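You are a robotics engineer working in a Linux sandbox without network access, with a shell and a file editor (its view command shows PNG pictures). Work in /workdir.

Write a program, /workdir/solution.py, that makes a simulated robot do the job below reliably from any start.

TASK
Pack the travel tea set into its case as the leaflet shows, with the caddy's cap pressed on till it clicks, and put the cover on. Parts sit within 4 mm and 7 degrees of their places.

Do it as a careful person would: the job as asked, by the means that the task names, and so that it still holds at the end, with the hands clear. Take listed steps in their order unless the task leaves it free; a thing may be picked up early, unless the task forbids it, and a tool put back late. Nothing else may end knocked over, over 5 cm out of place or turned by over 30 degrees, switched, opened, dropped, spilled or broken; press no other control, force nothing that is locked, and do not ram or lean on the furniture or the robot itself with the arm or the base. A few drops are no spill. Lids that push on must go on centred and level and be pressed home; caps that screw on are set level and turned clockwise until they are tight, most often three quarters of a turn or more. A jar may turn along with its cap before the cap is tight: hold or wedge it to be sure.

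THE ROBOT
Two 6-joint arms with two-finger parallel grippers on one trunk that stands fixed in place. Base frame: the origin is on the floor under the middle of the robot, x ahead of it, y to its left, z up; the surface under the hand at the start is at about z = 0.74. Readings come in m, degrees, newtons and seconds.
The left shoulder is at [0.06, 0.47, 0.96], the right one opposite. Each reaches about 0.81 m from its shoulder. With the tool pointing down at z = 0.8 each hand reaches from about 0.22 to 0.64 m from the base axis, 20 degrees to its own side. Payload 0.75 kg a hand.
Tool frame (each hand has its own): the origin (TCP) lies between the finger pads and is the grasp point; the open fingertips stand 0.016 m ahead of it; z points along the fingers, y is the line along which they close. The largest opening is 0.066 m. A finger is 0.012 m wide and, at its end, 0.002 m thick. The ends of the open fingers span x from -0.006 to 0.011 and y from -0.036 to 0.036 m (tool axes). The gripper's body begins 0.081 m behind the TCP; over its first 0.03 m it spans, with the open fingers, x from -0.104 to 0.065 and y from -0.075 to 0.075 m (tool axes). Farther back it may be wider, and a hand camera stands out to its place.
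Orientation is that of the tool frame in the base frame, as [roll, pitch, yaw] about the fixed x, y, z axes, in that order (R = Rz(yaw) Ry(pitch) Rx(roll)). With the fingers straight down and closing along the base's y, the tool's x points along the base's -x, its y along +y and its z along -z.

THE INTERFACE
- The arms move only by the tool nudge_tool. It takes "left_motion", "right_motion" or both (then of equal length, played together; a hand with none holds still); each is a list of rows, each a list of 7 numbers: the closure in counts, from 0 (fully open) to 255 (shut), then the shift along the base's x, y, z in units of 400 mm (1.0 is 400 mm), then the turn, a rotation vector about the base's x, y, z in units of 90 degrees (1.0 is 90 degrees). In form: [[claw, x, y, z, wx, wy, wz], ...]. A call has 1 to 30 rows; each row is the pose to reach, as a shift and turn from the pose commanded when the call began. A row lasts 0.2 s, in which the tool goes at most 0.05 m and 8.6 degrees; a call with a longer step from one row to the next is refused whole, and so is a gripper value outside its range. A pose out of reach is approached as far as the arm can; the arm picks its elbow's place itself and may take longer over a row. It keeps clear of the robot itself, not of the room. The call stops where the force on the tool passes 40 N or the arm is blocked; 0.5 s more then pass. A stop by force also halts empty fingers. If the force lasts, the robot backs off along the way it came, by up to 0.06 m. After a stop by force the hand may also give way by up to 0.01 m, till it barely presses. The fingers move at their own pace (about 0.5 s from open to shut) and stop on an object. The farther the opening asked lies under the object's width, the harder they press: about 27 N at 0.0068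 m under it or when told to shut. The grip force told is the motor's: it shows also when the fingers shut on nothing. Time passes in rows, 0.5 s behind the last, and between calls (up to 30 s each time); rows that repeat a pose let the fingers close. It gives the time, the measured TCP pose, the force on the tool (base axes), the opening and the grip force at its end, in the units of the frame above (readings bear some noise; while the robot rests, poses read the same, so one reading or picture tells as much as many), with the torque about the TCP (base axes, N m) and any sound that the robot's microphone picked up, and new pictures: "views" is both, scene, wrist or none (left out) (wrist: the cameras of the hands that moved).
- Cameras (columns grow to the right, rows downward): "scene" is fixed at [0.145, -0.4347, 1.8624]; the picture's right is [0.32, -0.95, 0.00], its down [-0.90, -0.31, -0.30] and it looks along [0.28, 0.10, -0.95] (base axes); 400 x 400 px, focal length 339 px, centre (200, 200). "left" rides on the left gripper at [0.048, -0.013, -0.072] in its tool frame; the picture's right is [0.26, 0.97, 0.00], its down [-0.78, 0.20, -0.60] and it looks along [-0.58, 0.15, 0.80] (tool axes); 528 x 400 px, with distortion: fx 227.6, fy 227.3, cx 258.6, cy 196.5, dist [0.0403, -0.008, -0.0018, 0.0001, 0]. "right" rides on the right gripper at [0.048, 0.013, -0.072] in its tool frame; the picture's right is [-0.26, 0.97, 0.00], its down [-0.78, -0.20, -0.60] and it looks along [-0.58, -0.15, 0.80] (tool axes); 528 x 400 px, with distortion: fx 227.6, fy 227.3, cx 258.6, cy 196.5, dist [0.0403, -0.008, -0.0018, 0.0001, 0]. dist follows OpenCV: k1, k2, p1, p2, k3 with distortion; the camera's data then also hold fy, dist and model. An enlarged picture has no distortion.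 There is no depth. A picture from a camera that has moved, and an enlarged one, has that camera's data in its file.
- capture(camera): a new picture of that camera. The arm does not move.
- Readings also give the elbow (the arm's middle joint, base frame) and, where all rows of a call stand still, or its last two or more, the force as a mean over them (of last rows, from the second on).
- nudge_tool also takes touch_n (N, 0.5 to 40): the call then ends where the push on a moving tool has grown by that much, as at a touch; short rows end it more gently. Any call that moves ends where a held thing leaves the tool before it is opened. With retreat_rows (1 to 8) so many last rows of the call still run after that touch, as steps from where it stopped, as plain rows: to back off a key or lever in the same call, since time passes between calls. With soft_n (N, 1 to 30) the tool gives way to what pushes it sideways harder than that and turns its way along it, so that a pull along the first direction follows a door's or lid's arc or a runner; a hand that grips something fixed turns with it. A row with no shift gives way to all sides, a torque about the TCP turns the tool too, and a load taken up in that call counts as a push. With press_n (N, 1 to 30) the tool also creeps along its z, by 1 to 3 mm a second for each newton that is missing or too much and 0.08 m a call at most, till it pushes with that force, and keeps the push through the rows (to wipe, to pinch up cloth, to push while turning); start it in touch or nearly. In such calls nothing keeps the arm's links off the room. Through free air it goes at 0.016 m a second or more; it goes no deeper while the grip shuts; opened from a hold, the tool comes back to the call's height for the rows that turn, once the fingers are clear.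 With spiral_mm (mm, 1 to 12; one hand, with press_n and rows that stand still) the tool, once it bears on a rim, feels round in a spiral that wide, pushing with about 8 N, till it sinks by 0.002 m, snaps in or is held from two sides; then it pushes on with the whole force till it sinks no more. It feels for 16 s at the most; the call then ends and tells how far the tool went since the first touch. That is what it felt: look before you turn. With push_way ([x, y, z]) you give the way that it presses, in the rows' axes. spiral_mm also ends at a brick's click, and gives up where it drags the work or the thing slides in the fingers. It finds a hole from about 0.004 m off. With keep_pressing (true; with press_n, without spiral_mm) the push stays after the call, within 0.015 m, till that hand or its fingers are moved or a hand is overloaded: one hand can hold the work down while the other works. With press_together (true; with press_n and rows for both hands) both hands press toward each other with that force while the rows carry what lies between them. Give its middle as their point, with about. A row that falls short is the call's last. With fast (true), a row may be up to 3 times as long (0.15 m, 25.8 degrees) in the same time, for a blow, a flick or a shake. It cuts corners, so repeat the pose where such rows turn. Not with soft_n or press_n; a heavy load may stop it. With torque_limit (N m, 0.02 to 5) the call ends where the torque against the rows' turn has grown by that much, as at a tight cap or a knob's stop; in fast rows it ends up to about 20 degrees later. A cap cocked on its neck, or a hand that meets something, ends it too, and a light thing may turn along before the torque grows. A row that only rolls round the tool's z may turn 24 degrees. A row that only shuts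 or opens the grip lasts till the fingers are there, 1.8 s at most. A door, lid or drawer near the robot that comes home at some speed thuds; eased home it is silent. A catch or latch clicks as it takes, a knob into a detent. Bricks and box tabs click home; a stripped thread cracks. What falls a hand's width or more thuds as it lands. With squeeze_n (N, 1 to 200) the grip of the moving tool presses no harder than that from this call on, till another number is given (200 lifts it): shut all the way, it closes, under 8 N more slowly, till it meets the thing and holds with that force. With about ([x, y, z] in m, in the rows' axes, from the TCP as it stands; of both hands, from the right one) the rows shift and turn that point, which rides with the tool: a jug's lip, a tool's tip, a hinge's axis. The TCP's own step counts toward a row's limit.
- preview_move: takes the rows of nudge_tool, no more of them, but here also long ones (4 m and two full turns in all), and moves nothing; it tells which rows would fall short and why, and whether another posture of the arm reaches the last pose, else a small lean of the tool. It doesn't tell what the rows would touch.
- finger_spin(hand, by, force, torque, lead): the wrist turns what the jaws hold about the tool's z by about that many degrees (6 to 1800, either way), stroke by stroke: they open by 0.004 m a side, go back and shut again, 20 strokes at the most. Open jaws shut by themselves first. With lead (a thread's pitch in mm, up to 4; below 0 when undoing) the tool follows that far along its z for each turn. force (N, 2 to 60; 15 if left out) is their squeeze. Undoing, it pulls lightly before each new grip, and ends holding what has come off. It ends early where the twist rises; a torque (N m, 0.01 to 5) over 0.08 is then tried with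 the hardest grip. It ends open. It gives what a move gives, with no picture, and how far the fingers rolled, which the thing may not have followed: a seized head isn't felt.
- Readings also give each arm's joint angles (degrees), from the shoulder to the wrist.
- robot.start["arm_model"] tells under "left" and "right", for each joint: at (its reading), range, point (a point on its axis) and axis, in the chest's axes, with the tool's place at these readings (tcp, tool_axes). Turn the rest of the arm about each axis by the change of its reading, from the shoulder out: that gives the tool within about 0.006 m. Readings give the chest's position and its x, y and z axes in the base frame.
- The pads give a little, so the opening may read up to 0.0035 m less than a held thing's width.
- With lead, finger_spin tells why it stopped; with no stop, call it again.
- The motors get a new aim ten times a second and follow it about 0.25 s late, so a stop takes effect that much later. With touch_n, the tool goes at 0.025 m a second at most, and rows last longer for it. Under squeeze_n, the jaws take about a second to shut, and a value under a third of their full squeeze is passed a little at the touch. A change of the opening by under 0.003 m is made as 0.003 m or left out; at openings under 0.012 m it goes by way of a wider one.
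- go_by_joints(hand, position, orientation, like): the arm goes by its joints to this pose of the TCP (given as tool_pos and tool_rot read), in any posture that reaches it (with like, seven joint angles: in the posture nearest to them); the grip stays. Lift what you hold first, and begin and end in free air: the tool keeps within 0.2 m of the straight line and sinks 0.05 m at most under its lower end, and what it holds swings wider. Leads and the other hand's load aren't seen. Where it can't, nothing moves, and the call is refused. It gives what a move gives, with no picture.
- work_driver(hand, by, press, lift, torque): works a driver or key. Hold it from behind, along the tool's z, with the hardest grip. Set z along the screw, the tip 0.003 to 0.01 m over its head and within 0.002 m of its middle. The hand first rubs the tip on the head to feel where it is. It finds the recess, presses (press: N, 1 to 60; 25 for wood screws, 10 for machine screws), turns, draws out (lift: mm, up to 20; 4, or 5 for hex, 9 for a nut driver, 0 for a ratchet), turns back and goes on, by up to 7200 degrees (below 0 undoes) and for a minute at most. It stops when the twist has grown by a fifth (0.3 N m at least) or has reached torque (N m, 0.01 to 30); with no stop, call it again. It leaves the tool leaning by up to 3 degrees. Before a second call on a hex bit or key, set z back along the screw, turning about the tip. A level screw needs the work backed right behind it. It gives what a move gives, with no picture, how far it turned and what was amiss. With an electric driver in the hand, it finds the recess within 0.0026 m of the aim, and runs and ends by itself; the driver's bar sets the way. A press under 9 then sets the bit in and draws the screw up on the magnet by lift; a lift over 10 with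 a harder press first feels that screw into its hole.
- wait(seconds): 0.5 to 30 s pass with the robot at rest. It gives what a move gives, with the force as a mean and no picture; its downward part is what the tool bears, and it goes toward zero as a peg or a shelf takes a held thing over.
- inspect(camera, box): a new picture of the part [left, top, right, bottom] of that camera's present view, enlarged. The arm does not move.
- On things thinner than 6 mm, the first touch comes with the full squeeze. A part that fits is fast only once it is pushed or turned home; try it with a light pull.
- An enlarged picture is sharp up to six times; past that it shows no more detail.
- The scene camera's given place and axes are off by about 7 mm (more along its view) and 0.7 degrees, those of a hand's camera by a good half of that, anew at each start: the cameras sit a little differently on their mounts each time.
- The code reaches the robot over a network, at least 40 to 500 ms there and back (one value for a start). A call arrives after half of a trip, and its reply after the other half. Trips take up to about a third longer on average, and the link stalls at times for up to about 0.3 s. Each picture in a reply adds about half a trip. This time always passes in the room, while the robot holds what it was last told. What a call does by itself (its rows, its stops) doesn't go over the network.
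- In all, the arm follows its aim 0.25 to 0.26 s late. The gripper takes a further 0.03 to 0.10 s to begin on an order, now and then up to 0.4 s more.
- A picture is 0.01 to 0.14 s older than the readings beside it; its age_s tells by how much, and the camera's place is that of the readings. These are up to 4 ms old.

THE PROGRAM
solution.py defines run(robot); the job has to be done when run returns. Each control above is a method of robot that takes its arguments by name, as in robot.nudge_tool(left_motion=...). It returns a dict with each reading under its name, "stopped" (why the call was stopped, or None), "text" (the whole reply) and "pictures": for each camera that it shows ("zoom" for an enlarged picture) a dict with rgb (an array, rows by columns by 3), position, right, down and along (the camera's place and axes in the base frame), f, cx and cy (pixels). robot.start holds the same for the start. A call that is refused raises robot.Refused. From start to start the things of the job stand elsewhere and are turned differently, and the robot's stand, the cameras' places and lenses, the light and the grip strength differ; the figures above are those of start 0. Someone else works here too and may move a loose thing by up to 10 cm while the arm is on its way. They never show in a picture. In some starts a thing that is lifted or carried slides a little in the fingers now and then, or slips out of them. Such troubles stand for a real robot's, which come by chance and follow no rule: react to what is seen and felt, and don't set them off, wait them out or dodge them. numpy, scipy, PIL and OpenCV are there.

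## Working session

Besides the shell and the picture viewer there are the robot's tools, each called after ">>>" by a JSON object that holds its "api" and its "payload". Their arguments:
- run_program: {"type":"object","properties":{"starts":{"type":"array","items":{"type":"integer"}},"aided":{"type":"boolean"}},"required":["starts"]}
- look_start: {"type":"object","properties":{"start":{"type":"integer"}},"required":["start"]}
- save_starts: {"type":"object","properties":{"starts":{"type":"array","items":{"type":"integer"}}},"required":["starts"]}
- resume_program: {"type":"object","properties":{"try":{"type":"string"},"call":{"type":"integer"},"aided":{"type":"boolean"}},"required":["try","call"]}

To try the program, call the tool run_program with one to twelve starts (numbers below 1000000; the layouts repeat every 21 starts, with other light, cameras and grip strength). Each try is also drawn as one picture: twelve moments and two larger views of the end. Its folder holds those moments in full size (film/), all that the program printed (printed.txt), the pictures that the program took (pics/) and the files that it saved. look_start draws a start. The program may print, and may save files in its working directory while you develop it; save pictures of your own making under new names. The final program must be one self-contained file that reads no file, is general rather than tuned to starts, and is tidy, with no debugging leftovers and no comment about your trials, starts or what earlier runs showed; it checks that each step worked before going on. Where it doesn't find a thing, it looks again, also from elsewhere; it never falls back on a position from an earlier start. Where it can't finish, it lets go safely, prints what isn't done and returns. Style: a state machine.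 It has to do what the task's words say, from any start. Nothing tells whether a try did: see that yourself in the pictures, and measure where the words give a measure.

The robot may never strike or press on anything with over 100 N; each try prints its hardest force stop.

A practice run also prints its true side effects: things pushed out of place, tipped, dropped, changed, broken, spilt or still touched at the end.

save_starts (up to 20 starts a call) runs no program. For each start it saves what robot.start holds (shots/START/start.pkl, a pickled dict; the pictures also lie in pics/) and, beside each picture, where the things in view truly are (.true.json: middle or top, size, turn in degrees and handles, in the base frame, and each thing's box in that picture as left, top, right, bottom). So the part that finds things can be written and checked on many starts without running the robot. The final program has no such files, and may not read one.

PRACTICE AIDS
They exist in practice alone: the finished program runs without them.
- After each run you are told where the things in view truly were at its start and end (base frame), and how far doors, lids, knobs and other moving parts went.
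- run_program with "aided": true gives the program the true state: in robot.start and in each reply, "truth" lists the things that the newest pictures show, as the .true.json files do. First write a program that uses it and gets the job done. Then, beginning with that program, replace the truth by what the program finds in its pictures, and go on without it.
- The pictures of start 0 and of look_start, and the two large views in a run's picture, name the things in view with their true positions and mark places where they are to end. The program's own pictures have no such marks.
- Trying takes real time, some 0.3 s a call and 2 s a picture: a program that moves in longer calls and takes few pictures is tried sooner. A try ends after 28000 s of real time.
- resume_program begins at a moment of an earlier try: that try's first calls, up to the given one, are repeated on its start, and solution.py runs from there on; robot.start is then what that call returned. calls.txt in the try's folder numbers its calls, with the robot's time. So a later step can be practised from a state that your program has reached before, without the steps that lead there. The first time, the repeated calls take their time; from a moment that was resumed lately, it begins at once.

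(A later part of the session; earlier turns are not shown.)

```bash
cd /workdir && ls && wc -l src/*.py && cat build.py
```

```text
build.py
exp
out
pics
runs
shots
sol_026.py
sol_031.py
sol_032.py
sol_pretidy.py
solution.py
src
src_024
src_025
src_027
src_028
src_031
src_032
src_032_bak
src_pretidy
src_v1
start0
tools
   160 src/a_core.py
   311 src/b_shapes.py
   257 src/c_view.py
    69 src/d_map.py
   156 src/e_arm.py
   412 src/f_find.py
   269 src/g_plan.py
   429 src/h_job.py
  2063 total
import glob,sys
def source(extra=()): return ''.join(open(f).read() for f in sorted(glob.glob('/workdir/src/*.py'))+list(extra))
if __name__=='__main__':
    # python build.py            -> the final program;   python build.py dev "stops=0, until='scoop'"  -> with the harness
    s=source()
    if len(sys.argv)>1: s+='DEVCFG = dict(%s)\n'%''.join(sys.argv[2:])+open('/workdir/exp/devrun.py').read()
    open('/workdir/solution.py','w').write(s.rstrip()+'\n'); compile(s,'solution','exec'); print(len(s.splitlines()),'lines')
```

```bash
cd /workdir && diff -r src_032 src | head -400
```

```text
diff -r src_032/b_shapes.py src/b_shapes.py
142a143,144
>     "dull tin": (1.1, 0.01, -0.03, 0.27, 0.022, 0.025), "dark tin": (0.05, 0.03, -0.06, 0.22, 0.025, 0.035),
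>     "table in tin": (0.42, -0.07, -0.09, 0.16, 0.025, 0.028),
147c149
< GROUND = ("table", "wood", "foam")
---
> GROUND, MIRRORED = ("table", "wood", "foam"), ("table in tin", "tin side")
211,212c213,215
<         [band(18, 16, 0, 1, "tin"), band(8, 16, 0, 1, "tin", count=6), band(23, 7, 1, 0, "tin side"),
<          band(31, 0, 1, 0.6, *GROUND)], fine=[circle(21.25, 16, 56), circle(22.7, 14.35, 56)]),
---
>         [band(18, 16, 0, 1, "tin"), band(8, 16, 0, 1, "tin", count=6), band(23, 7, 1, 0, *MIRRORED),
>          band(31, 0, 1, 0.6, *GROUND)],
>         fine=[circle(21.25, 16, 56), circle(22.7, 14.35, 56), circle(22.7, -0.3, 44), circle(20.4, -0.3, 44)]),
diff -r src_032/f_find.py src/f_find.py
10a11
> UPTURNED = 145 * DEG  # the lean from which a thing is upside down
55a57,68
> def mirroring(R):
>     """The cap's patches when it is tipped over by a rotation. It is light wherever it faces up;
>     elsewhere it mirrors the ground, or is dark inside."""
>     light, rest = [], []
>     for points, normals, paints in (band(22.7, 7, 1, 0, *MIRRORED, count=32), band(21.4, 0, 0, -1, *MIRRORED),
>                                     band(11, 0, 0, -1, "dark tin"), band(12, 16, 0, 1, *MIRRORED)):
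>         rise = normals @ R[2]
>         light.append((points[rise > 0.45], normals[rise > 0.45], ("dull tin",)))
>         rest.append((points[np.abs(rise) < 0.3], normals[np.abs(rise) < 0.3], paints))
>     return [patch for patch in light + rest if len(patch[0])]
> 
> 
61c74,76
<     if shape.round:
---
>     if shape is PARTS["cap"]:
>         patches = mirroring(R)
>     elif shape.round:
67a83,87
> def overturned(shape, T, by=0.0):
>     """The pose in which a thing is in the same place, or a little along its axis, but the other way up."""
>     return T @ pose(turn(0, np.pi), (shape.height + by) * UP)
> 
> 
71c91,104
<     return [T @ pose(turn(0, np.pi), (shape.height + by * MM) * UP) for by in (0, -10, 10) if lying]
---
>     return [overturned(shape, T, by * MM) for by in (0, -10, 10) if lying]
> 
> 
> def other_way_up(shot, T):
>     """Whether a shot shows the cap to be the other way up than at a pose. Its outline does not tell,
>     but in its mouth the far wall is much darker than the rim and the floor."""
>     from_below = apply(inv(T), shot.camera[:3, 3])[2] < 0
>     T = T if from_below else overturned(SHAPES["cap"], T)
>     eye = unit(apply(inv(T), shot.camera[:3, 3]))
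>     arc = turn(2, np.arctan2(-eye[1], -eye[0]) + np.linspace(-50, 50, 15) * DEG)
>     points = apply(T, np.stack([arc @ [r, 0, z] for r, z in ((20.4, 7), (21.4, 0), (3, 0))]) * MM)
>     wall, rim, floor = read(shot.colour, shot.pixels(apply(inv(shot.camera), points)))[..., 0]
>     plain = eye[2] < -0.45 and abs(T[2, 2]) > 0.85 and shot.shows(points).mean() > 0.85
>     return plain and from_below != (np.median((rim + floor) / 2 - wall) > 0.3)
111c144,145
<     in the case, lost names what has to be looked for, and strays what did not fit in the last shot."""
---
>     in the case, lost names what has to be looked for, strays what did not fit in the last shot,
>     and edge is the x at which the table begins."""
115c149
<         self.lost, self.strays = set(), set()
---
>         self.lost, self.strays, self.edge = set(), set(), None
158c192,194
<         """The pose in which a thing would stand upright at a pose's place."""
---
>         """The pose in which a thing would stand upright at a pose's place. An upturned cap stays so."""
>         if name == "cap" and lean(T) > UPTURNED:
>             return overturned(SHAPES[name], self.flat(name, overturned(SHAPES[name], T)))
175c211
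<         if lean(T) < 6 * DEG and abs(flat[2, 3] - T[2, 3]) < 3.5 * MM:
---
>         if lean(inv(flat) @ T) < 6 * DEG and abs(flat[2, 3] - T[2, 3]) < 3.5 * MM:
230a267,272
>     def find_edge(self, shots):
>         """Find the nearest line across the worktop along which the table shows."""
>         lines = pose(None, [(x, 0.0, TABLE) for x in np.arange(0.15, 0.45, 0.004)])
>         share = agreement(shots, spots([(0, y, 0) for y in range(-500, 300, 20)], "table"), lines, self.others(), 0.0)
>         self.edge = lines[np.argmax(share >= 0.5 * share.max()), 0, 3]
> 
312a355
>         self.find_edge(shots)
315c358,359
<         """A body's fit in a shot. A loose part may have been nudged or tilted, and the scoop may lie rolled."""
---
>         """A body's fit in a shot. A loose part may have been nudged or tilted, the scoop may lie rolled,
>         and the cap the other way up."""
325c369
<                    key=lambda fit: fit.merit - 0.03 * (lean(fit.T) > 6.5 * DEG) + 0.02 * (fit is firm))
---
>                    key=lambda fit: fit.merit - 0.03 * (lean(inv(flat) @ fit.T) > 6.5 * DEG) + 0.02 * (fit is firm))
327a372,374
>         if loose and body.name == "cap" and best.support > 0.65 and other_way_up(shot, best.T):
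>             self.enter(body.name, self.flat(body.name, overturned(shape, best.T)))
>             return self.track(shot, body, False)
diff -r src_032/g_plan.py src/g_plan.py
159c159
<     what it costs more than the first. Tall things are best kept well back from the table's edge."""
---
>     what it costs more than the first. Things that may roll are best kept well back from the table's edge."""
161c161,162
<     spots = lattice(((0.31, 0.6), (-0.3, 0.3)), 0.015, TABLE, yaws(360 if shape.round else 30, (0, 180)))
---
>     rolls, front = name in TALL or lean(scene.bodies[name].T) > UPTURNED, max(scene.edge, 0.25)
>     spots = lattice(((front + 0.06, 0.6), (-0.3, 0.3)), 0.015, TABLE, yaws(360 if shape.round else 30, (0, 180)))
167,168c168,169
<     costs = np.maximum(np.c_[far - 0.55, 0.05 - room, 0.42 - spots[:, 0, 3]], 0) @ [25, 50, 40 * (name in TALL)]
<     costs[(np.ptp(level, axis=1) > 0) | (room < 0.012) | (foot[..., 0].min(1) < 0.275)] = np.inf
---
>     costs = np.maximum(np.c_[far - 0.55, 0.05 - room, front + 0.17 - spots[:, 0, 3]], 0) @ [25, 50, 40 * rolls]
>     costs[(np.ptp(level, axis=1) > 0) | (room < 0.012) | (foot[..., 0].min(1) < front + 0.025)] = np.inf
181c182,183
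<     and cannot be stood up from where it lies is first laid down the better way round."""
---
>     and cannot be stood up from where it lies is first laid down the better way round. One that is
>     upside down and hemmed in is taken out into the open as it is."""
185c187
<     fallen = bool(shape.round and lean(origin) > 50 * DEG)
---
>     fallen, upturned = bool(shape.round and lean(origin) > 50 * DEG), lean(origin) > UPTURNED
210c212,216
<                 legs.append(best(sources, lying, goal, onward + RELAY + min(best(lying, there, spot).cost, 25)))
---
>                 further = RELAY + min(best(lying, there, spot).cost, 25) + 3 * abs(goal[1, 2]) * upturned
>                 legs.append(best(sources, lying, goal, onward + further))
>             if upturned:
>                 goal = overturned(shape, spot)
>                 legs.append(best(sources, table(goal), goal, onward + 80))
diff -r src_032/h_job.py src/h_job.py
141c141
<         floor = scene.flat(self.name, shot.tool @ inv(self.grip))[2, 3]
---
>         floor = lowest(self.body.shape, scene.flat(self.name, shot.tool @ inv(self.grip)))
246c246,247
<         self.travel(shifted(self.leg.leave, (self.depth + 0.02) * UP))
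---
>         slanting = lean(self.leg.leave) < 135 * DEG
>         self.travel(backed(shifted(self.leg.leave, (self.depth + 0.02) * UP), 0.06 * slanting))
```

```bash
cd /workdir && cat src/g_plan.py
```

```text
# ---------------------------------------------------------------- planning grips and ways

# Height of the grip on the thing, how far the fingertips reach past it, width there, opening to go in.
HOLDS = {name: np.array(values) * MM for name, values in {
    "scoop": (12.5, 4.5, 22, 42), "pot": (33, 9, 59.5, 66), "pitcher": (45, 11, 52.5, 66), "caddy": (41, 10, 45, 62),
    "cap": (10, 6, 46, 62), "infuser": (33.5, 4.5, 54, 66), "lid": (21, 4.5, 14, 34), "cover": (112.5, 10, 16, 44),
    **{name: (29, 7, 46.3, 63) for name in CUPS}}.items()}
TRANSIT = TABLE + 0.086  # the height that clears all the parts, packed or not
BACK_OFF = 0.075  # how far from a thing the hand begins to go straight in
LET_GO = 0.012  # how far the fingers open to let go
RELAY = 3.0  # the cost of setting a thing down on the way


@functools.cache
def grips(name, fallen):
    """Tool poses, in a thing's frame, that hold it across its y axis, and what each costs.
    Tall things are best held low down. The dear grips hold a thing high up and by the very
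    fingertips, which reaches farther, or lean to a side.
    The scoop is held off its middle, so that the camera sees both its ends."""
    shape, (height, depth) = SHAPES[name], HOLDS[name][:2]
    tilts = (0, 9, 18, 26, 33, 40, 46, 52, -9, -18, -26, -33, -40)
    table = [(tilt, side, height, depth, abs(side) / 8)
             for side in (range(-48, 49, 8) if name == "scoop" else [0]) for tilt in tilts]
    if name in TALL:
        table += [(tilt, 0, max(height - 9 * MM, depth + 21 * MM), depth, -0.8) for tilt in tilts[:6]]
    if shape.round:
        top = max(height, min(shape.height - 8 * MM, height + 5 * MM))
        table += [(tilt, side, top, reach * MM, 18 - 2.5 * reach + abs(side) / 2) for tilt in (43, 46, 49, 52, 55)
                  for side in (0, -8, 8, -13, 13) for reach in (6.5, 4.5, 2.5) if not side or tilt > 50 and reach > 4]
    if fallen:
        table += [(way * tilt, 0, height if tilt < 100 else 0.4 * shape.height, min(depth, 7 * MM), 0.0)
                  for tilt in (75, 90, 110, 128, 142) for way in (-1, 1)]
    tilt, side, height, depth, cost = np.array(table).T
    R = turn(0, side * DEG) @ turn(1, np.pi - tilt * DEG)
    place = height[:, None] * UP - PAD_X * MM * R[..., 0] - (TIP * MM - depth)[:, None] * R[..., 2]
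    return pose(R, place - [0.016 * (name == "scoop"), 0, 0]), cost


def equivalents(name, T, arm):
    """The poses in which a thing looks the same as at T."""
    if not SHAPES[name].round:
        return T @ pose(yaws(180))
    x, y, _ = T[2, :3] if lean(T) > 30 * DEG else (T - arm.base)[:3, 3] * [1, 1, 0] @ T[:3, :3]
    return T @ pose(turn(2, np.arctan2(y, x)) @ yaws(6))


def skin(x, y, z, step):
    """Points on the faces of a box."""
    axes = [np.linspace(*span, int(np.ceil((span[1] - span[0]) / step)) + 1) for span in (x, y, z)]
    return [p for p in itertools.product(*axes) if any(v in span for v, span in zip(p, (x, y, z)))]


# The robot's own stand, and points on the hand behind the fingers.
STAND = Body("stand", Shape([box((-300, 180), (-620, 620), (0, 828))]), np.eye(4))
HAND = np.array(skin((-22, 22), (-76, 76), (-104, -79), 19) + skin((22, 66), (-28, 28), (-110, -72), 19)
                + skin((-114, -22), (-28, 28), (-136, -88), 20) + skin((-35, 35), (-30, 30), (-230, -100), 35)) * MM


def hand_cloud(width):
    """Points on the hand at an opening, each with the room that it needs."""
    z = np.array([TIP, 12, 7, 0, -8, -18, -32, -47, -60])
    half, outer = np.interp(-z, [-TIP, 47], [5.1, 27]), np.interp(-z, [-TIP, 21, 47], [2.5, 17.5, 26])
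    points = [np.c_[PAD_X + s * half, side * (width / MM / 2 + y), z] * MM
              for side in (-1, 1) for s in (-1, 0, 1) for y in ((TIP - z) * 0.09, outer)]
    flanges = [(PAD_X + s * x, side * (width / MM / 2 + y), z)
               for side in (-1, 1) for s in (-1, 1) for y in (28, 37) for x, z in FLANGE]
    body = np.r_[HAND, np.array(flanges) * MM]
    return np.r_[np.c_[np.concatenate(points), np.tile(1 + (TIP - z) / 20, len(points)) * MM],
                 np.c_[body, np.full(len(body), 5 * MM)]]


def load_cloud(shape, grip):
    """Points on a held thing, each with the room that it needs."""
    points = shape.points[::max(1, len(shape.points) // 60)]
    if not shape.round:
        points = np.r_[points, rectangle(*shape.corners[-1, :2] / MM, 0, 20)[:, :3]]
    return np.c_[apply(inv(grip), points), np.full(len(points), 0.12 * shape.radius)]


def clearance(poses, cloud, bodies, floor=TABLE, most=0.02):
    """For each tool pose, the least room that a cloud has to spare, up to a limit."""
    P = apply(np.float32(poses), np.float32(cloud[:, :3]))
    room = np.minimum(P[..., 2] - floor, most + cloud[:, 3])
    for body in (STAND, *bodies):
        corners = apply(body.T, body.shape.corners)
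        low, high = corners.min(0) - most - 6 * MM, corners.max(0) + most + 6 * MM
        near = np.nonzero((P[..., 2] < high[2]) & (P[..., 1] < high[1]) & (P[..., 1] > low[1])
                          & (P[..., 0] < high[0]) & (P[..., 0] > low[0]))
        room[near] = np.minimum(room[near], body.gap(P[near]))
    return (room - cloud[:, 3]).min(-1)


def backed(T, by):
    """Tool poses drawn back along the fingers."""
    return shifted(T, -by * T[..., :3, 2])


def raised(T, cloud):
    """Tool poses lifted, where need be, till a cloud clears everything that stands on the table."""
    bottom = (apply(T, cloud[:, :3])[..., 2] - cloud[:, 3]).min(-1)
    return shifted(T, np.maximum(TRANSIT - bottom, 0)[..., None] * UP)


def strain(arm, T):
    """How awkward tool poses are for an arm (infinite where it cannot take them).
    Poses like one that has failed count as awkward too."""
    q, possible = arm.solve(T)
    _, shoulder, elbow, roll, pitch, spin = np.moveaxis(q / DEG, -1, 0)
    cost = ((np.maximum(shoulder - 68, 0) / 3) ** 2 + (np.maximum(42 - elbow, 0) / 12) ** 2
            + (np.maximum(np.abs(pitch - 58) - 32, 0) / 8) ** 2 + (roll / 65) ** 4 + (spin / 125) ** 4)
    for failed in arm.shunned:
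        cost += 2 * np.exp(-np.square((T - failed) / [0.5, 0.5, 0.5, 0.04]).sum((-2, -1)))
    return np.where(possible, cost, np.inf)


def stances(arm, name, T, bodies, opening, holds, prices=0.0):
    """For each of some grips, the best tool pose on a thing that is at a pose, and its cost."""
    poses = equivalents(name, T, arm)
    tools = poses[:, None] @ holds
    lift = max(TRANSIT - lowest(SHAPES[name], poses[0]), 0.02) * UP
    away = arm.drawn_in(np.stack([shifted(tools, lift), backed(tools, BACK_OFF)]))
    cost = (strain(arm, tools) + 0.3 * strain(arm, away).sum(0) + 0.5 * prices
            + ((np.pi - lean(tools)) / (32 * DEG)) ** 2 + (tools[..., 2, 1] / 0.25) ** 2)
    cloud, tried = hand_cloud(opening), np.zeros(cost.shape, bool)
    front = cloud[:, 2] > -0.03
    for _ in range(len(poses)):
        best = cost.argmin(0), np.arange(cost.shape[1])
        fresh = tuple(index[~tried[best] & np.isfinite(cost[best])] for index in best)
        if not len(fresh[0]):
            break
        T = tools[fresh]
        way = [backed(T, by) for by in (0.025, 0.05, BACK_OFF)] + [shifted(T, share * lift) for share in (0.4, 1)]
        way = np.r_[T[None], arm.drawn_in(np.stack(way))]
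        tips, rest = (clearance(way, cloud[part], bodies) for part in (front, ~front))
        room, spare = np.minimum(tips, rest).min(0), np.r_[tips[1:], rest].min(0)
        free = (tips.min(0) > -0.3 * MM) & (room > -2.5 * MM)
        cost[fresh] += np.where(free, 2 * (1 - spare / 0.02) ** 4 + np.exp(-room / MM), np.inf)
        tried[fresh] = True
    best = cost.argmin(0), np.arange(cost.shape[1])
    return cost[best], tools[best]


@dataclasses.dataclass
class Leg:
    """One arm's way to take a thing from its origin to a goal (None for its seat) with one grip.
    take and leave are the tool's poses at the two ends."""
    cost: float
    name: str
    arm: Arm
    grip: np.ndarray
    origin: np.ndarray
    take: np.ndarray
    goal: np.ndarray
    leave: np.ndarray


def free_spots(scene, name):
    """Poses on flat, open ground between the arms where a part could be set down, best first, each with
    what it costs more than the first. Things that may roll are best kept well back from the table's edge."""
    shape, bodies = SHAPES[name], scene.others("board")
    rolls, front = name in TALL or lean(scene.bodies[name].T) > UPTURNED, max(scene.edge, 0.25)
    spots = lattice(((front + 0.06, 0.6), (-0.3, 0.3)), 0.015, TABLE, yaws(360 if shape.round else 30, (0, 180)))
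    foot = apply(spots, shape.patches[-1][0] * [1, 1, 0])
    level = scene.level(foot)
    spots[:, 2, 3] = level[:, 0]
    room = np.min([body.gap(foot + 0.012 * UP).min(1) for body in bodies], axis=0)
    far = np.hypot(spots[:, 0, 3] - 0.06, np.abs(spots[:, 1, 3]) + 0.47)
    costs = np.maximum(np.c_[far - 0.55, 0.05 - room, front + 0.17 - spots[:, 0, 3]], 0) @ [25, 50, 40 * rolls]
    costs[(np.ptp(level, axis=1) > 0) | (room < 0.012) | (foot[..., 0].min(1) < front + 0.025)] = np.inf
    least = costs.min()
    while np.isfinite(costs.min()):
        spot = spots[costs.argmin()]
        yield spot, costs.min() - least
        near = norm(spots[:, :2, 3] - spot[:2, 3], axis=1) < 0.04
        costs[near & (np.abs(spots[:, :3, 0] @ spot[:3, 0]) > 0.95)] = np.inf


def plan(scene, arms, name, aside=False):
    """The next leg toward a thing's seat: straight there, or to a free spot from where it goes better.
    To set a part aside is to take it to any free spot. A scoop that lies rolled over
    is laid down there half righted, and rolls the rest of the way. A round part that has fallen
    and cannot be stood up from where it lies is first laid down the better way round. One that is
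    upside down and hemmed in is taken out into the open as it is."""
    bodies, origin, (_, _, width, opening) = scene.others(name), scene.bodies[name].T, HOLDS[name]
    shape, rolled = SHAPES[name], name == "scoop" and 25 * DEG < lean(origin) < 70 * DEG
    rest = toppled(shape, turn(0, np.arcsin(origin[2, 1]) / 2))[0] if rolled else np.eye(4)
    fallen, upturned = bool(shape.round and lean(origin) > 50 * DEG), lean(origin) > UPTURNED
    holds, prices = grips(name, fallen)

    def table(T, opening=opening):
        return {arm: stances(arm, name, T, bodies, opening, holds, prices) for arm in arms}

    def best(sources, targets, goal, onward=0.0):
        arm = min(arms, key=lambda arm: (sources[arm][0] + targets[arm][0]).min())
        costs = sources[arm][0] + targets[arm][0]
        k = costs.argmin()
        return Leg(costs[k] + onward, name, arm, holds[k], origin, sources[arm][1][k], goal, targets[arm][1][k])

    sources = table(origin)
    targets = None if aside else table(scene.seat(name), min(width + LET_GO, OPEN))
    legs = [] if aside else [best(sources, targets, None)]
    for count, (spot, cost) in enumerate(itertools.islice(free_spots(scene, name), 30) if name in PARTS else ()):
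        least = min((leg.cost for leg in legs), default=np.inf)
        if least < RELAY + cost + 0.5 or (count > 5 and least < 15):
            break
        there = table(spot)
        onward = RELAY + 0.3 * cost + (0 if aside else best(there, targets, None).cost)
        legs.append(best(sources, table(spot @ rest) if rolled else there, spot @ rest, onward))
        if fallen and count < 4 and min(least, legs[-1].cost) > 10:
            for goal in spot @ pose(yaws(45)) @ toppled(shape, turn(0, min(lean(origin), 90 * DEG)))[0]:
                lying = table(goal)
                further = RELAY + min(best(lying, there, spot).cost, 25) + 3 * abs(goal[1, 2]) * upturned
                legs.append(best(sources, lying, goal, onward + further))
            if upturned:
                goal = overturned(shape, spot)
                legs.append(best(sources, table(goal), goal, onward + 80))
    return min((leg for leg in legs if np.isfinite(leg.cost)), key=lambda leg: leg.cost, default=None)


def diverted(scene, leg, grip, aside):
    """A leg with a new end that suits the present grip: the seat, else a free spot, else its origin."""
    name = leg.name
    spots = free_spots(scene, name) if name in PARTS and "case" not in scene.lost else ()
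    goals = [] if aside else [leg.goal]
    for goal in itertools.chain(goals, (spot for spot, _ in itertools.islice(spots, 30)), [leg.origin]):
        cost, tool = stances(leg.arm, name, scene.seat(name) if goal is None else goal, scene.others(name),
                             min(HOLDS[name][2] + LET_GO, OPEN), grip[None])
        if cost[0] < 15:
            return dataclasses.replace(leg, grip=grip, goal=goal, leave=tool[0])
    leave = shifted(leg.take, (lowest(SHAPES[name], leg.origin) - lowest(SHAPES[name], leg.take @ inv(grip))) * UP)
    return dataclasses.replace(leg, grip=grip, goal=leave @ inv(grip), leave=leave)


def outlooks(arm, point, bodies):
    """Tool poses from which an arm's camera sees a point from up to three sides, and their cost."""
    radial, tilts = np.arctan2(*(point - arm.base[:3, 3])[1::-1]), np.arange(-10, 51, 10) * DEG
    R = pointing(radial + np.array([[-55], [0], [55]]) * DEG, tilts)
    T = raised(pose(R, point - R @ [-0.06, 0.0, 0.165]), hand_cloud(OPEN))
    costs = strain(arm, T) + (tilts / (40 * DEG)) ** 2
    costs[clearance(T, hand_cloud(OPEN), bodies) < 0.015] = np.inf
    return [row[cost.argmin()] for row, cost in zip(T, costs) if cost.min() < 20], np.minimum(costs.min(1), 20).sum()


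def route(arm, goal, cloud, bodies):
    """Joint angles for a way to a tool pose: direct where that is clear, else higher and nearer the shoulder."""
    start, best = arm.tool, (-np.inf, None)
    for rise, pull in ((0, 0), (0.03, 0), (0.03, 0.04), (0.07, 0.06), (0.1, 0.12), (0.12, 0.18)):
        vias = [shifted(T, rise * UP - pull * unit((T - arm.base)[:3, 3] * [1, 1, 0])) for T in (start, goal) if rise]
        q, possible = arm.solve(np.array([start] + vias + [goal]))
        if not possible[1:].all():
            continue
        marks = np.r_[0, np.cumsum(np.abs(np.diff(q, axis=0) / [1, 1, 1.5, 2, 2, 2]).max(1) + 1e-6)]
        count = int(marks[-1] / (3.5 * DEG)) + 3
        at = marks[-1] * (0.5 - 0.5 * np.cos(np.pi * np.arange(count + 1) / count))
        path = np.stack([np.interp(at, marks, angles) for angles in q.T], 1)
        tools, _, points = chain(arm.base, path)
        room = clearance(tools, cloud, bodies, TRANSIT - 0.025, 0.03)
        forearm = points[:, 2:3] + np.linspace(0, 1, 7)[:, None] * (points[:, 3:4] - points[:, 2:3])
        room = np.min([room] + [body.gap(forearm).min(1) - 0.035 for body in bodies if body.name == "leaflet"], axis=0)
        places = tools[:, :3, 3]
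        needed = np.minimum(*(room[k] - 2 * MM + 0.2 * norm(places - places[k], axis=1) for k in (0, -1)))
        best = max(best, ((room - np.minimum(needed, 0.015)).min(), path[1:]), key=lambda entry: entry[0])
        if best[0] >= 0:
            break
    if best[0] < -0.012:
        raise Blocked("no free way")
    return best[1]
```

```bash
cd /workdir && cat src/h_job.py
```

```text
# ---------------------------------------------------------------- the job

# Hand poses for a look at the whole worktop: x, y, z, azimuth and tilt of the fingers.
VIEWPOINTS = {
    "left": [(0.33, 0.25, 1.03, 0, -10), (0.44, 0.26, 1.00, -20, -20), (0.52, 0.30, 0.97, -10, 5),
             (0.44, 0.24, 0.99, 55, -5), (0.40, 0.13, 0.99, -5, -15), (0.32, 0.05, 1.02, -10, -10),
             (0.50, 0.12, 0.96, -38, 12), (0.35, 0.09, 1.00, -52, -10), (0.44, 0.22, 0.98, -115, -5)],
    "right": [(0.46, -0.58, 1.03, -20, -15), (0.34, -0.54, 1.07, 0, -10), (0.43, -0.28, 1.01, -50, -5),
              (0.33, -0.22, 1.03, 0, -10), (0.42, -0.23, 1.00, 30, -20), (0.34, -0.09, 1.00, 52, -10),
              (0.48, -0.12, 0.96, 40, 12), (0.43, -0.25, 0.98, 115, -5)]}
# The leaflet's steps. Within one of them the order is free.
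STEPS = [["scoop"], CUPS, TALL, ["cap"], ["infuser"], ["lid"], ["cover"]]
MOST_LEGS, MOST_SEARCHES, MOST_SURVEYS, MOST_PRESSES, MOST_STOPS = 14, 6, 3, 2, 15


class Job:
    """The state machine: each state is a method that returns the next state, or None at the end.

    After the survey, each leg goes select, (preview), approach, grasp, carry, line_up, insert or
    set_down, release, check and back to select, which accepts a thing once it is seen in its seat.
    search, make_room, withdraw, retry, press and recover put right what a check finds amiss.
    """

    def __init__(self, robot):
        self.arms, self.refused = [Arm(robot, hand) for hand in HANDS], robot.Refused
        self.scene, self.tries, self.done = Scene(self.arms), collections.Counter(), []
        self.arm, self.name, self.leg = self.arms[0], None, None
        # While a thing is held: the tool's pose in its frame as last seen, and as when it last lay firm.
        self.grip = self.grasped = None
        self.unclicked = False

    def run(self):
        state = self.survey
        while state:
            state = self.step(state)
        left = [name for name in SEATS if name not in self.done] + ["the cap's click"] * self.unclicked
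        print("Not done: " + ", ".join(left) if left else "The set is packed and covered.")

    def step(self, state):
        """Run a state. A stop leads to recover, and too many of them to the end."""
        try:
            return state()
        except (Blocked, self.refused, np.linalg.LinAlgError) as stop:
            print(f"Held up: {stop}")
            self.tries["blocked"] += 1
            if self.tries["blocked"] < MOST_STOPS:
                return self.recover
            return self.finish if self.tries["blocked"] < MOST_STOPS + 3 else None

    # -------- the thing in hand

    @property
    def body(self):
        return self.scene.bodies[self.name]

    @property
    def parent(self):
        """What the thing is about to be set on, unless that is a free spot."""
        return SEATS[self.name][0] if self.leg.goal is None else None

    @property
    def depth(self):
        """How far the thing has to go in."""
        return SEATS[self.name][2] * MM if self.parent else 0.0

    def holding(self):
        return self.arm.width > 6 * MM

    def slid(self):
        """Whether the grip is no longer the one that the leg was planned for."""
        change = log6(inv(self.leg.grip) @ self.grip)
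        return norm(change[:3]) > 7 * MM or norm(change[3:]) > 6 * DEG

    def rest(self):
        """The pose in which the thing is to be left."""
        planned = self.leg.leave @ inv(self.leg.grip)
        if not self.parent:
            return planned
        seat = self.scene.seat(self.name)
        if self.body.shape.round:
            return pose(levelled(planned)[:3, :3], seat[:3, 3])
        return max(equivalents(self.name, seat, self.arm), key=lambda T: T[:3, 0] @ planned[:3, 0])

    def aim(self, height):
        """The tool pose that holds the thing at a height over its place."""
        return shifted(self.rest(), height * UP) @ self.grip

    def gap(self):
        """How far the highest point of the thing's foot is from being down."""
        return foot(self.body.shape, inv(self.rest()) @ self.arm.tool @ inv(self.grip))

    # -------- moving and looking

    def cloud(self):
        """Points on the working hand and on what it holds."""
        cloud = hand_cloud(self.arm.width)
        return cloud if self.grip is None else np.r_[cloud, load_cloud(self.body.shape, self.grip)]

    def lift(self):
        """Take the working hand up till it clears all that stands on the table."""
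        T = raised(self.arm.tool, self.cloud())
        if T[2, 3] > self.arm.tool[2, 3] + 3 * MM:
            self.arm.follow(self.arm.solve(self.arm.drawn_in(between(self.arm.tool, T, 9)))[0])

    def travel(self, T):
        """Take the working hand over everything to a tool pose, or to above it."""
        self.lift()
        cloud, bodies = self.cloud(), self.scene.others(None if self.grip is None else self.name)
        self.arm.follow(route(self.arm, self.arm.drawn_in(raised(T, cloud), 11 * MM), cloud, bodies))

    def park(self, arm):
        """Take a hand up and out to its own side."""
        self.arm, side = arm, arm.side
        T = pose(pointing(side * 45 * DEG), arm.given_base[:3, 3] + [0.21, side * 0.21, 0.08])
        if norm((arm.tool - T)[:3, 3]) > 0.06:
            self.travel(T)

    def use(self, arm, opening):
        """Get the other arm out of an arm's way, and open this one's fingers."""
        self.park(self.arms[1 - self.arms.index(arm)])
        self.arm = arm
        if abs(arm.width - opening) > 2 * MM:
            self.lift()
            arm.grip(opening)

    def tour(self, count):
        """Take both hands to their viewpoints in turn, a little differently each time."""
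        aside = (count + 1) % 3 - 1
        for arm in self.arms:
            self.use(arm, OPEN)
            for x, y, z, azimuth, tilt in VIEWPOINTS[arm.hand]:
                self.travel(pose(pointing((azimuth + 12 * aside) * DEG, tilt * DEG), (x, y + 0.03 * aside, z)))
                yield arm

    def look(self, focus=None):
        """Update the scene and the grip from a new shot. Returns the shot and the fits made in it."""
        shot, scene = self.arm.look(), self.scene
        shot.mask_fingers()
        if self.grip is None:
            return shot, scene.observe(shot, None, focus)
        floor = lowest(self.body.shape, scene.flat(self.name, shot.tool @ inv(self.grip)))
        fit, slid = in_hand(shot, self.name, self.grasped, scene.others(self.name) if self.name in PARTS else (), floor)
        fits = {self.name: fit} if fit.support > 0.6 else {}
        self.grip = inv(fit.T) @ shot.tool if fits else self.grip
        if slid:
            print(f"The {self.name} has slid in the fingers.")
            self.grasped = self.grip
        scene.put(self.name, shot.tool @ inv(self.grip))
        fits.update(scene.observe(shot, self.name, focus))
        shot.mask(self.body.shape, shot.tool @ inv(self.grip))
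        return shot, fits

    def confirm(self, name):
        """Look at a thing; if it does not show where it should, look for it round about. Returns
        whether it is still within a few millimetres and degrees of where it was taken to be."""
        before = self.scene.bodies[name].T
        shot, fits = self.look(name)
        if name not in fits:
            self.scene.find([shot], [name], around(before[:3, 3], 0.13))
        change = self.scene.bodies[name].T - before
        turned = change[:3, 2] if SHAPES[name].round else change[:3, :3] * 0.7
        return name not in self.scene.lost and norm(change[:3, 3]) < 0.012 and norm(turned) < 8 * DEG

    def push(self, T):
        """Press down at a tool pose, harder and harder till the cap snaps home, and ease off."""
        for depth in np.arange(3, 31, 3) * MM:
            if "snap" in self.arm.heard or self.arm.push > 26:
                break
            self.arm.follow(self.arm.solve(shifted(T, -depth * UP)[None])[0], learn=0)
        self.arm.straight(self.arm.tool, learn=0)

    # -------- states

    def survey(self):
        """Find everything from all viewpoints."""
        self.scene, misses = Scene(self.arms), self.tries["survey"]
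        self.scene.survey([arm.look() for arm in self.tour(misses)], misses)
        self.tries["survey"] += 1
        if "case" in self.scene.bodies:
            return self.select
        return self.survey if self.tries["survey"] < MOST_SURVEYS else self.finish

    def select(self):
        """Choose the next thing in the leaflet's order, and how to take it."""
        scene, tries = self.scene, self.tries
        step = next(filter(None, ([name for name in step if name not in self.done] for step in STEPS)), [])
        for name in ("case", *SEATS) if step else ():
            if name in scene.lost and tries["search", name] < (MOST_SEARCHES if name in ("case", *step) else 2):
                self.name = name
                return self.search
        ready = [name for name in step if name not in scene.lost and tries[name] < MOST_LEGS]
        if not ready or "case" in scene.lost:
            return self.finish
        for name in ready:
            if scene.seated(name, tries[name]):
                self.name = name
                return self.accept
        self.leg = plan(scene, self.arms, self.name) if self.name in ready else None
        self.leg = self.leg or min(filter(None, (plan(scene, self.arms, name) for name in ready)),
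                                   key=lambda leg: leg.cost, default=None)
        self.name = self.leg.name if self.leg else ready[0]
        tries[self.name] += 1
        if not self.leg:
            return self.make_room
        bare = norm((self.body.T - scene.seat(self.name))[:2, 3]) > 1.2 * self.body.shape.size
        return self.preview if bare and (self.parent in PARTS or self.name == "cover") else self.approach

    def make_room(self):
        """No grip will do: look at the thing afresh, and the next time move a neighbour away."""
        scene, places = self.scene, np.array([self.body.middle, self.scene.seat(self.name)[:3, 3]])
        self.tries["room"] += 1
        if self.tries["room"] % 2:
            scene.lost.add(self.name)
            return self.select
        apart = {body.name: norm(places - body.middle, axis=1).min()
                 for body in scene.others(self.name, *scene.packed) if body.name in PARTS}
        near = sorted((name for name in apart if apart[name] < 0.15), key=apart.get)
        self.leg = next(filter(None, (plan(scene, self.arms, name, aside=True) for name in near)), None)
        self.name = self.leg.name if self.leg else self.name
        return self.approach if self.leg else self.select

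    def search(self):
        """Look for a lost thing round where it was, and every other time from all viewpoints."""
        scene, name, shots = self.scene, self.name, []
        self.tries["search", name] += 1
        if name in scene.bodies and self.tries["search", name] % 2:
            point = self.body.middle * [1, 1, 0] + (TABLE + (0.15 if name == "cover" else 0.02)) * UP
            options = {arm: outlooks(arm, point, scene.others()) for arm in self.arms}
            self.use(min(options, key=lambda arm: options[arm][1]), OPEN)
            for T in options[self.arm][0]:
                self.travel(T)
                shots.append(self.look()[0])
            area = around(point, 0.16)
        else:
            tours = self.tries["search", name] // 2
            shots = [self.look()[0] for _ in self.tour(tours)]
            area = search_area(name, max(tours - 1, 0))
        scene.find(shots, scene.lost.intersection(PARTS) if name in PARTS else [name], area)
        if name not in scene.lost:
            self.tries["search", name] += self.tries["search", name] % 2
        return self.select

    def preview(self):
        """Look at a seat that the thing will hide, from where the hand will be."""
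        self.use(self.leg.arm, OPEN)
        slanting = lean(self.leg.leave) < 135 * DEG
        self.travel(backed(shifted(self.leg.leave, (self.depth + 0.02) * UP), 0.06 * slanting))
        if not self.confirm("case"):
            return self.select
        if self.parent != "case":
            self.look(self.parent)
        return self.approach

    def approach(self):
        """Bring the open fingers round the thing, looking at it on the way."""
        leg, arm, (_, depth, _, opening) = self.leg, self.leg.arm, HOLDS[self.name]
        hold = inv(leg.origin) @ leg.take

        def take():
            if not self.body.shape.round:
                return self.body.T @ hold
            swing = Rotation.from_rotvec(np.cross(leg.origin[:3, 2], self.body.T[:3, 2])).as_matrix()
            return pose(swing @ leg.origin[:3, :3], self.body.T[:3, 3]) @ hold

        self.use(arm, opening)
        self.travel(backed(take(), BACK_OFF))
        for by in (BACK_OFF, 0.03):
            arm.straight(arm.drawn_in(backed(take(), by)))
            if not self.confirm(self.name):
                return self.select
        leg.take, leg.origin = take(), self.body.T
        arm.settle(backed(leg.take, depth + 0.01), 1.2 * MM)
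        return self.grasp if arm.settle(leg.take, 1.8 * MM, learn=4.5 * MM) < 4.5 * MM else self.withdraw

    def grasp(self):
        """Shut the fingers, and check by their opening that they hold the thing."""
        grip = pinched(self.name, self.leg.grip @ inv(self.leg.take) @ self.arm.tool)
        self.arm.grip(0.0)
        if not self.holding() or not -12 * MM < self.arm.width - HOLDS[self.name][2] < 3.5 * MM:
            self.arm.grip(HOLDS[self.name][3])
            return self.withdraw
        self.grip = self.grasped = grip
        return self.carry

    def withdraw(self):
        """Back off from a grasp that did not come about."""
        self.arm.shunned.append(self.leg.take)
        self.arm.straight(self.arm.drawn_in(backed(self.arm.tool, BACK_OFF)), learn=0)
        self.confirm(self.name)
        return self.select

    def carry(self):
        """Lift the thing, see how it lies in the fingers, and take it over its place."""
        self.lift()
        self.look()
        if self.slid():
            self.leg = diverted(self.scene, self.leg, self.grip, aside=False)
        self.travel(self.aim(0.0))
        return self.line_up if self.holding() else self.recover

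    def line_up(self):
        """Bring the thing down to just over its place by eye."""
        arm, scene, before = self.arm, self.scene, self.scene.bodies["case"].T
        for height in (22 * MM, 7 * MM, None) if self.parent else (12 * MM, None):
            shot, fits = self.look("case" if self.parent else None)
            if self.parent and "case" in scene.strays:
                scene.find([shot], ["case"], around(before[:3, 3], 0.13))
            if self.parent and ("case" in scene.lost or self.name not in fits):
                return self.retry
            if self.slid() or norm((scene.bodies["case"].T - before)[:3, 3]) > 0.012:
                self.leg = diverted(scene, self.leg, self.grip, aside=False)
                return self.carry
            if height:
                arm.straight(arm.drawn_in(self.aim(self.depth + height)))
        return self.insert if self.parent else self.set_down

    def set_down(self):
        """Lower the thing onto a free spot till it stands."""
        for height in (6 * MM, -1.5 * MM):
            self.arm.straight(self.aim(height), 0.004, learn=0)
            if self.arm.tool[2, 3] > self.aim(height)[2, 3] + 4 * MM:
                break
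        return self.release

    def insert(self):
        """Lower the thing into its seat. Where it meets a rim, circle on that to find the way in."""
        arm, depth = self.arm, self.depth
        arm.heard = ""
        arm.settle(self.aim(depth + 3.5 * MM), 0.9 * MM)
        for radius in (0.0, 1.7, 3.2):
            entry = self.aim(max(depth - 7 * MM, -2 * MM))
            if radius:
                arm.follow(arm.solve(pose(None, circle(radius, 0, 14)[:, :3]) @ entry)[0], learn=0)
            arm.straight(entry, 0.004, learn=0)
            if self.gap() < depth - 3 * MM:
                arm.straight(self.aim(-2 * MM), 0.004, learn=0)
                self.look()
                if -8 * MM < self.gap() < max(2.8 * MM, 0.35 * depth):
                    if self.name == "cap":
                        self.push(self.aim(0.0))
                    elif self.name in NESTED and norm((arm.tool - self.aim(0.0))[:2, 3]) > 1.1 * MM:
                        arm.settle(self.aim(0.8 * MM), 0.9 * MM, learn=2.5 * MM)
                    return self.release
        return self.release if "snap" in arm.heard else self.retry

    def retry(self):
        """The thing has not gone in: try again, and every third time set it aside for a new grip."""
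        self.tries["retry", self.name] += 1
        if self.tries["retry", self.name] % 3 == 0 or "case" in self.scene.lost:
            self.leg = diverted(self.scene, self.leg, self.grip, aside=True)
        return self.carry

    def release(self):
        """Ease off, let go and back away."""
        arm, scene, name = self.arm, self.scene, self.name
        scene.put(name, arm.tool @ inv(self.grip))
        if not self.parent:
            scene.enter(name, scene.flat(name, self.body.T) if name == "scoop" else self.body.T)
        scene.lost.add(name)
        arm.straight(arm.tool, learn=0)
        self.grip = None
        arm.grip(min(HOLDS[name][2] + LET_GO, OPEN))
        arm.straight(arm.drawn_in(backed(arm.tool, 0.05)), 0.008, learn=0)
        return self.check

    def check(self):
        """See where the thing has come to rest."""
        self.scene.lost.discard(self.name)
        self.confirm(self.name)
        if self.name == "cap" and "snap" in self.arm.heard:
            self.scene.put(self.name, self.scene.seat(self.name))
        return self.select

    def accept(self):
        """A thing sits where it belongs. The cap also has to have snapped home."""
        if self.name == "cap":
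            self.unclicked = not any("snap" in arm.heard for arm in self.arms)
            if self.unclicked and self.tries["press"] < MOST_PRESSES:
                return self.press
        self.scene.pack(self.name)
        self.done.append(self.name)
        return self.select

    def press(self):
        """Push the cap home with the shut fingertips."""
        arm, R = self.leg.arm, self.leg.leave[:3, :3]
        corner = np.array([PAD_X - 5.1 * np.clip(R[2, 0] / 0.1, -1, 1), 0.0, TIP]) * MM
        touch = pose(R, apply(self.body.T, self.body.shape.height * UP) - R @ corner)
        self.tries["press"] += 1
        self.use(arm, 0.0)
        self.travel(shifted(touch, 0.02 * UP))
        arm.settle(shifted(touch, 5 * MM * UP), 1.2 * MM)
        self.push(touch)
        arm.straight(arm.drawn_in(shifted(touch, 0.04 * UP)), learn=0)
        arm.grip(OPEN)
        return self.check

    def recover(self):
        """After a stop: rise, and go on with what is in the hand, or look for what has left it."""
        if self.leg:
            self.leg.arm.shunned.append(self.leg.take if self.grip is None else self.leg.leave)
        if self.grip is not None:
            self.arm.grip(0.0)
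            if not self.holding():
                print(f"The {self.name} has slipped out of the fingers.")
                self.scene.put(self.name, self.arm.tool @ inv(self.grip))
                self.scene.lost.add(self.name)
                self.grip = None
        self.lift()
        if self.grip is not None:
            return self.retry
        return self.select if "case" in self.scene.bodies else self.survey

    def finish(self):
        """Put back whatever is still held, and take both hands clear."""
        if self.grip is not None:
            self.travel(self.leg.take)
            self.arm.straight(self.leg.take, 0.006, learn=0)
            self.grip = None
            self.arm.grip(OPEN)
        for arm in sorted(self.arms, key=lambda arm: arm is not self.arm):
            self.park(arm)


def run(robot):
    """Do the job, and print how it has ended."""
    Job(robot).run()
```

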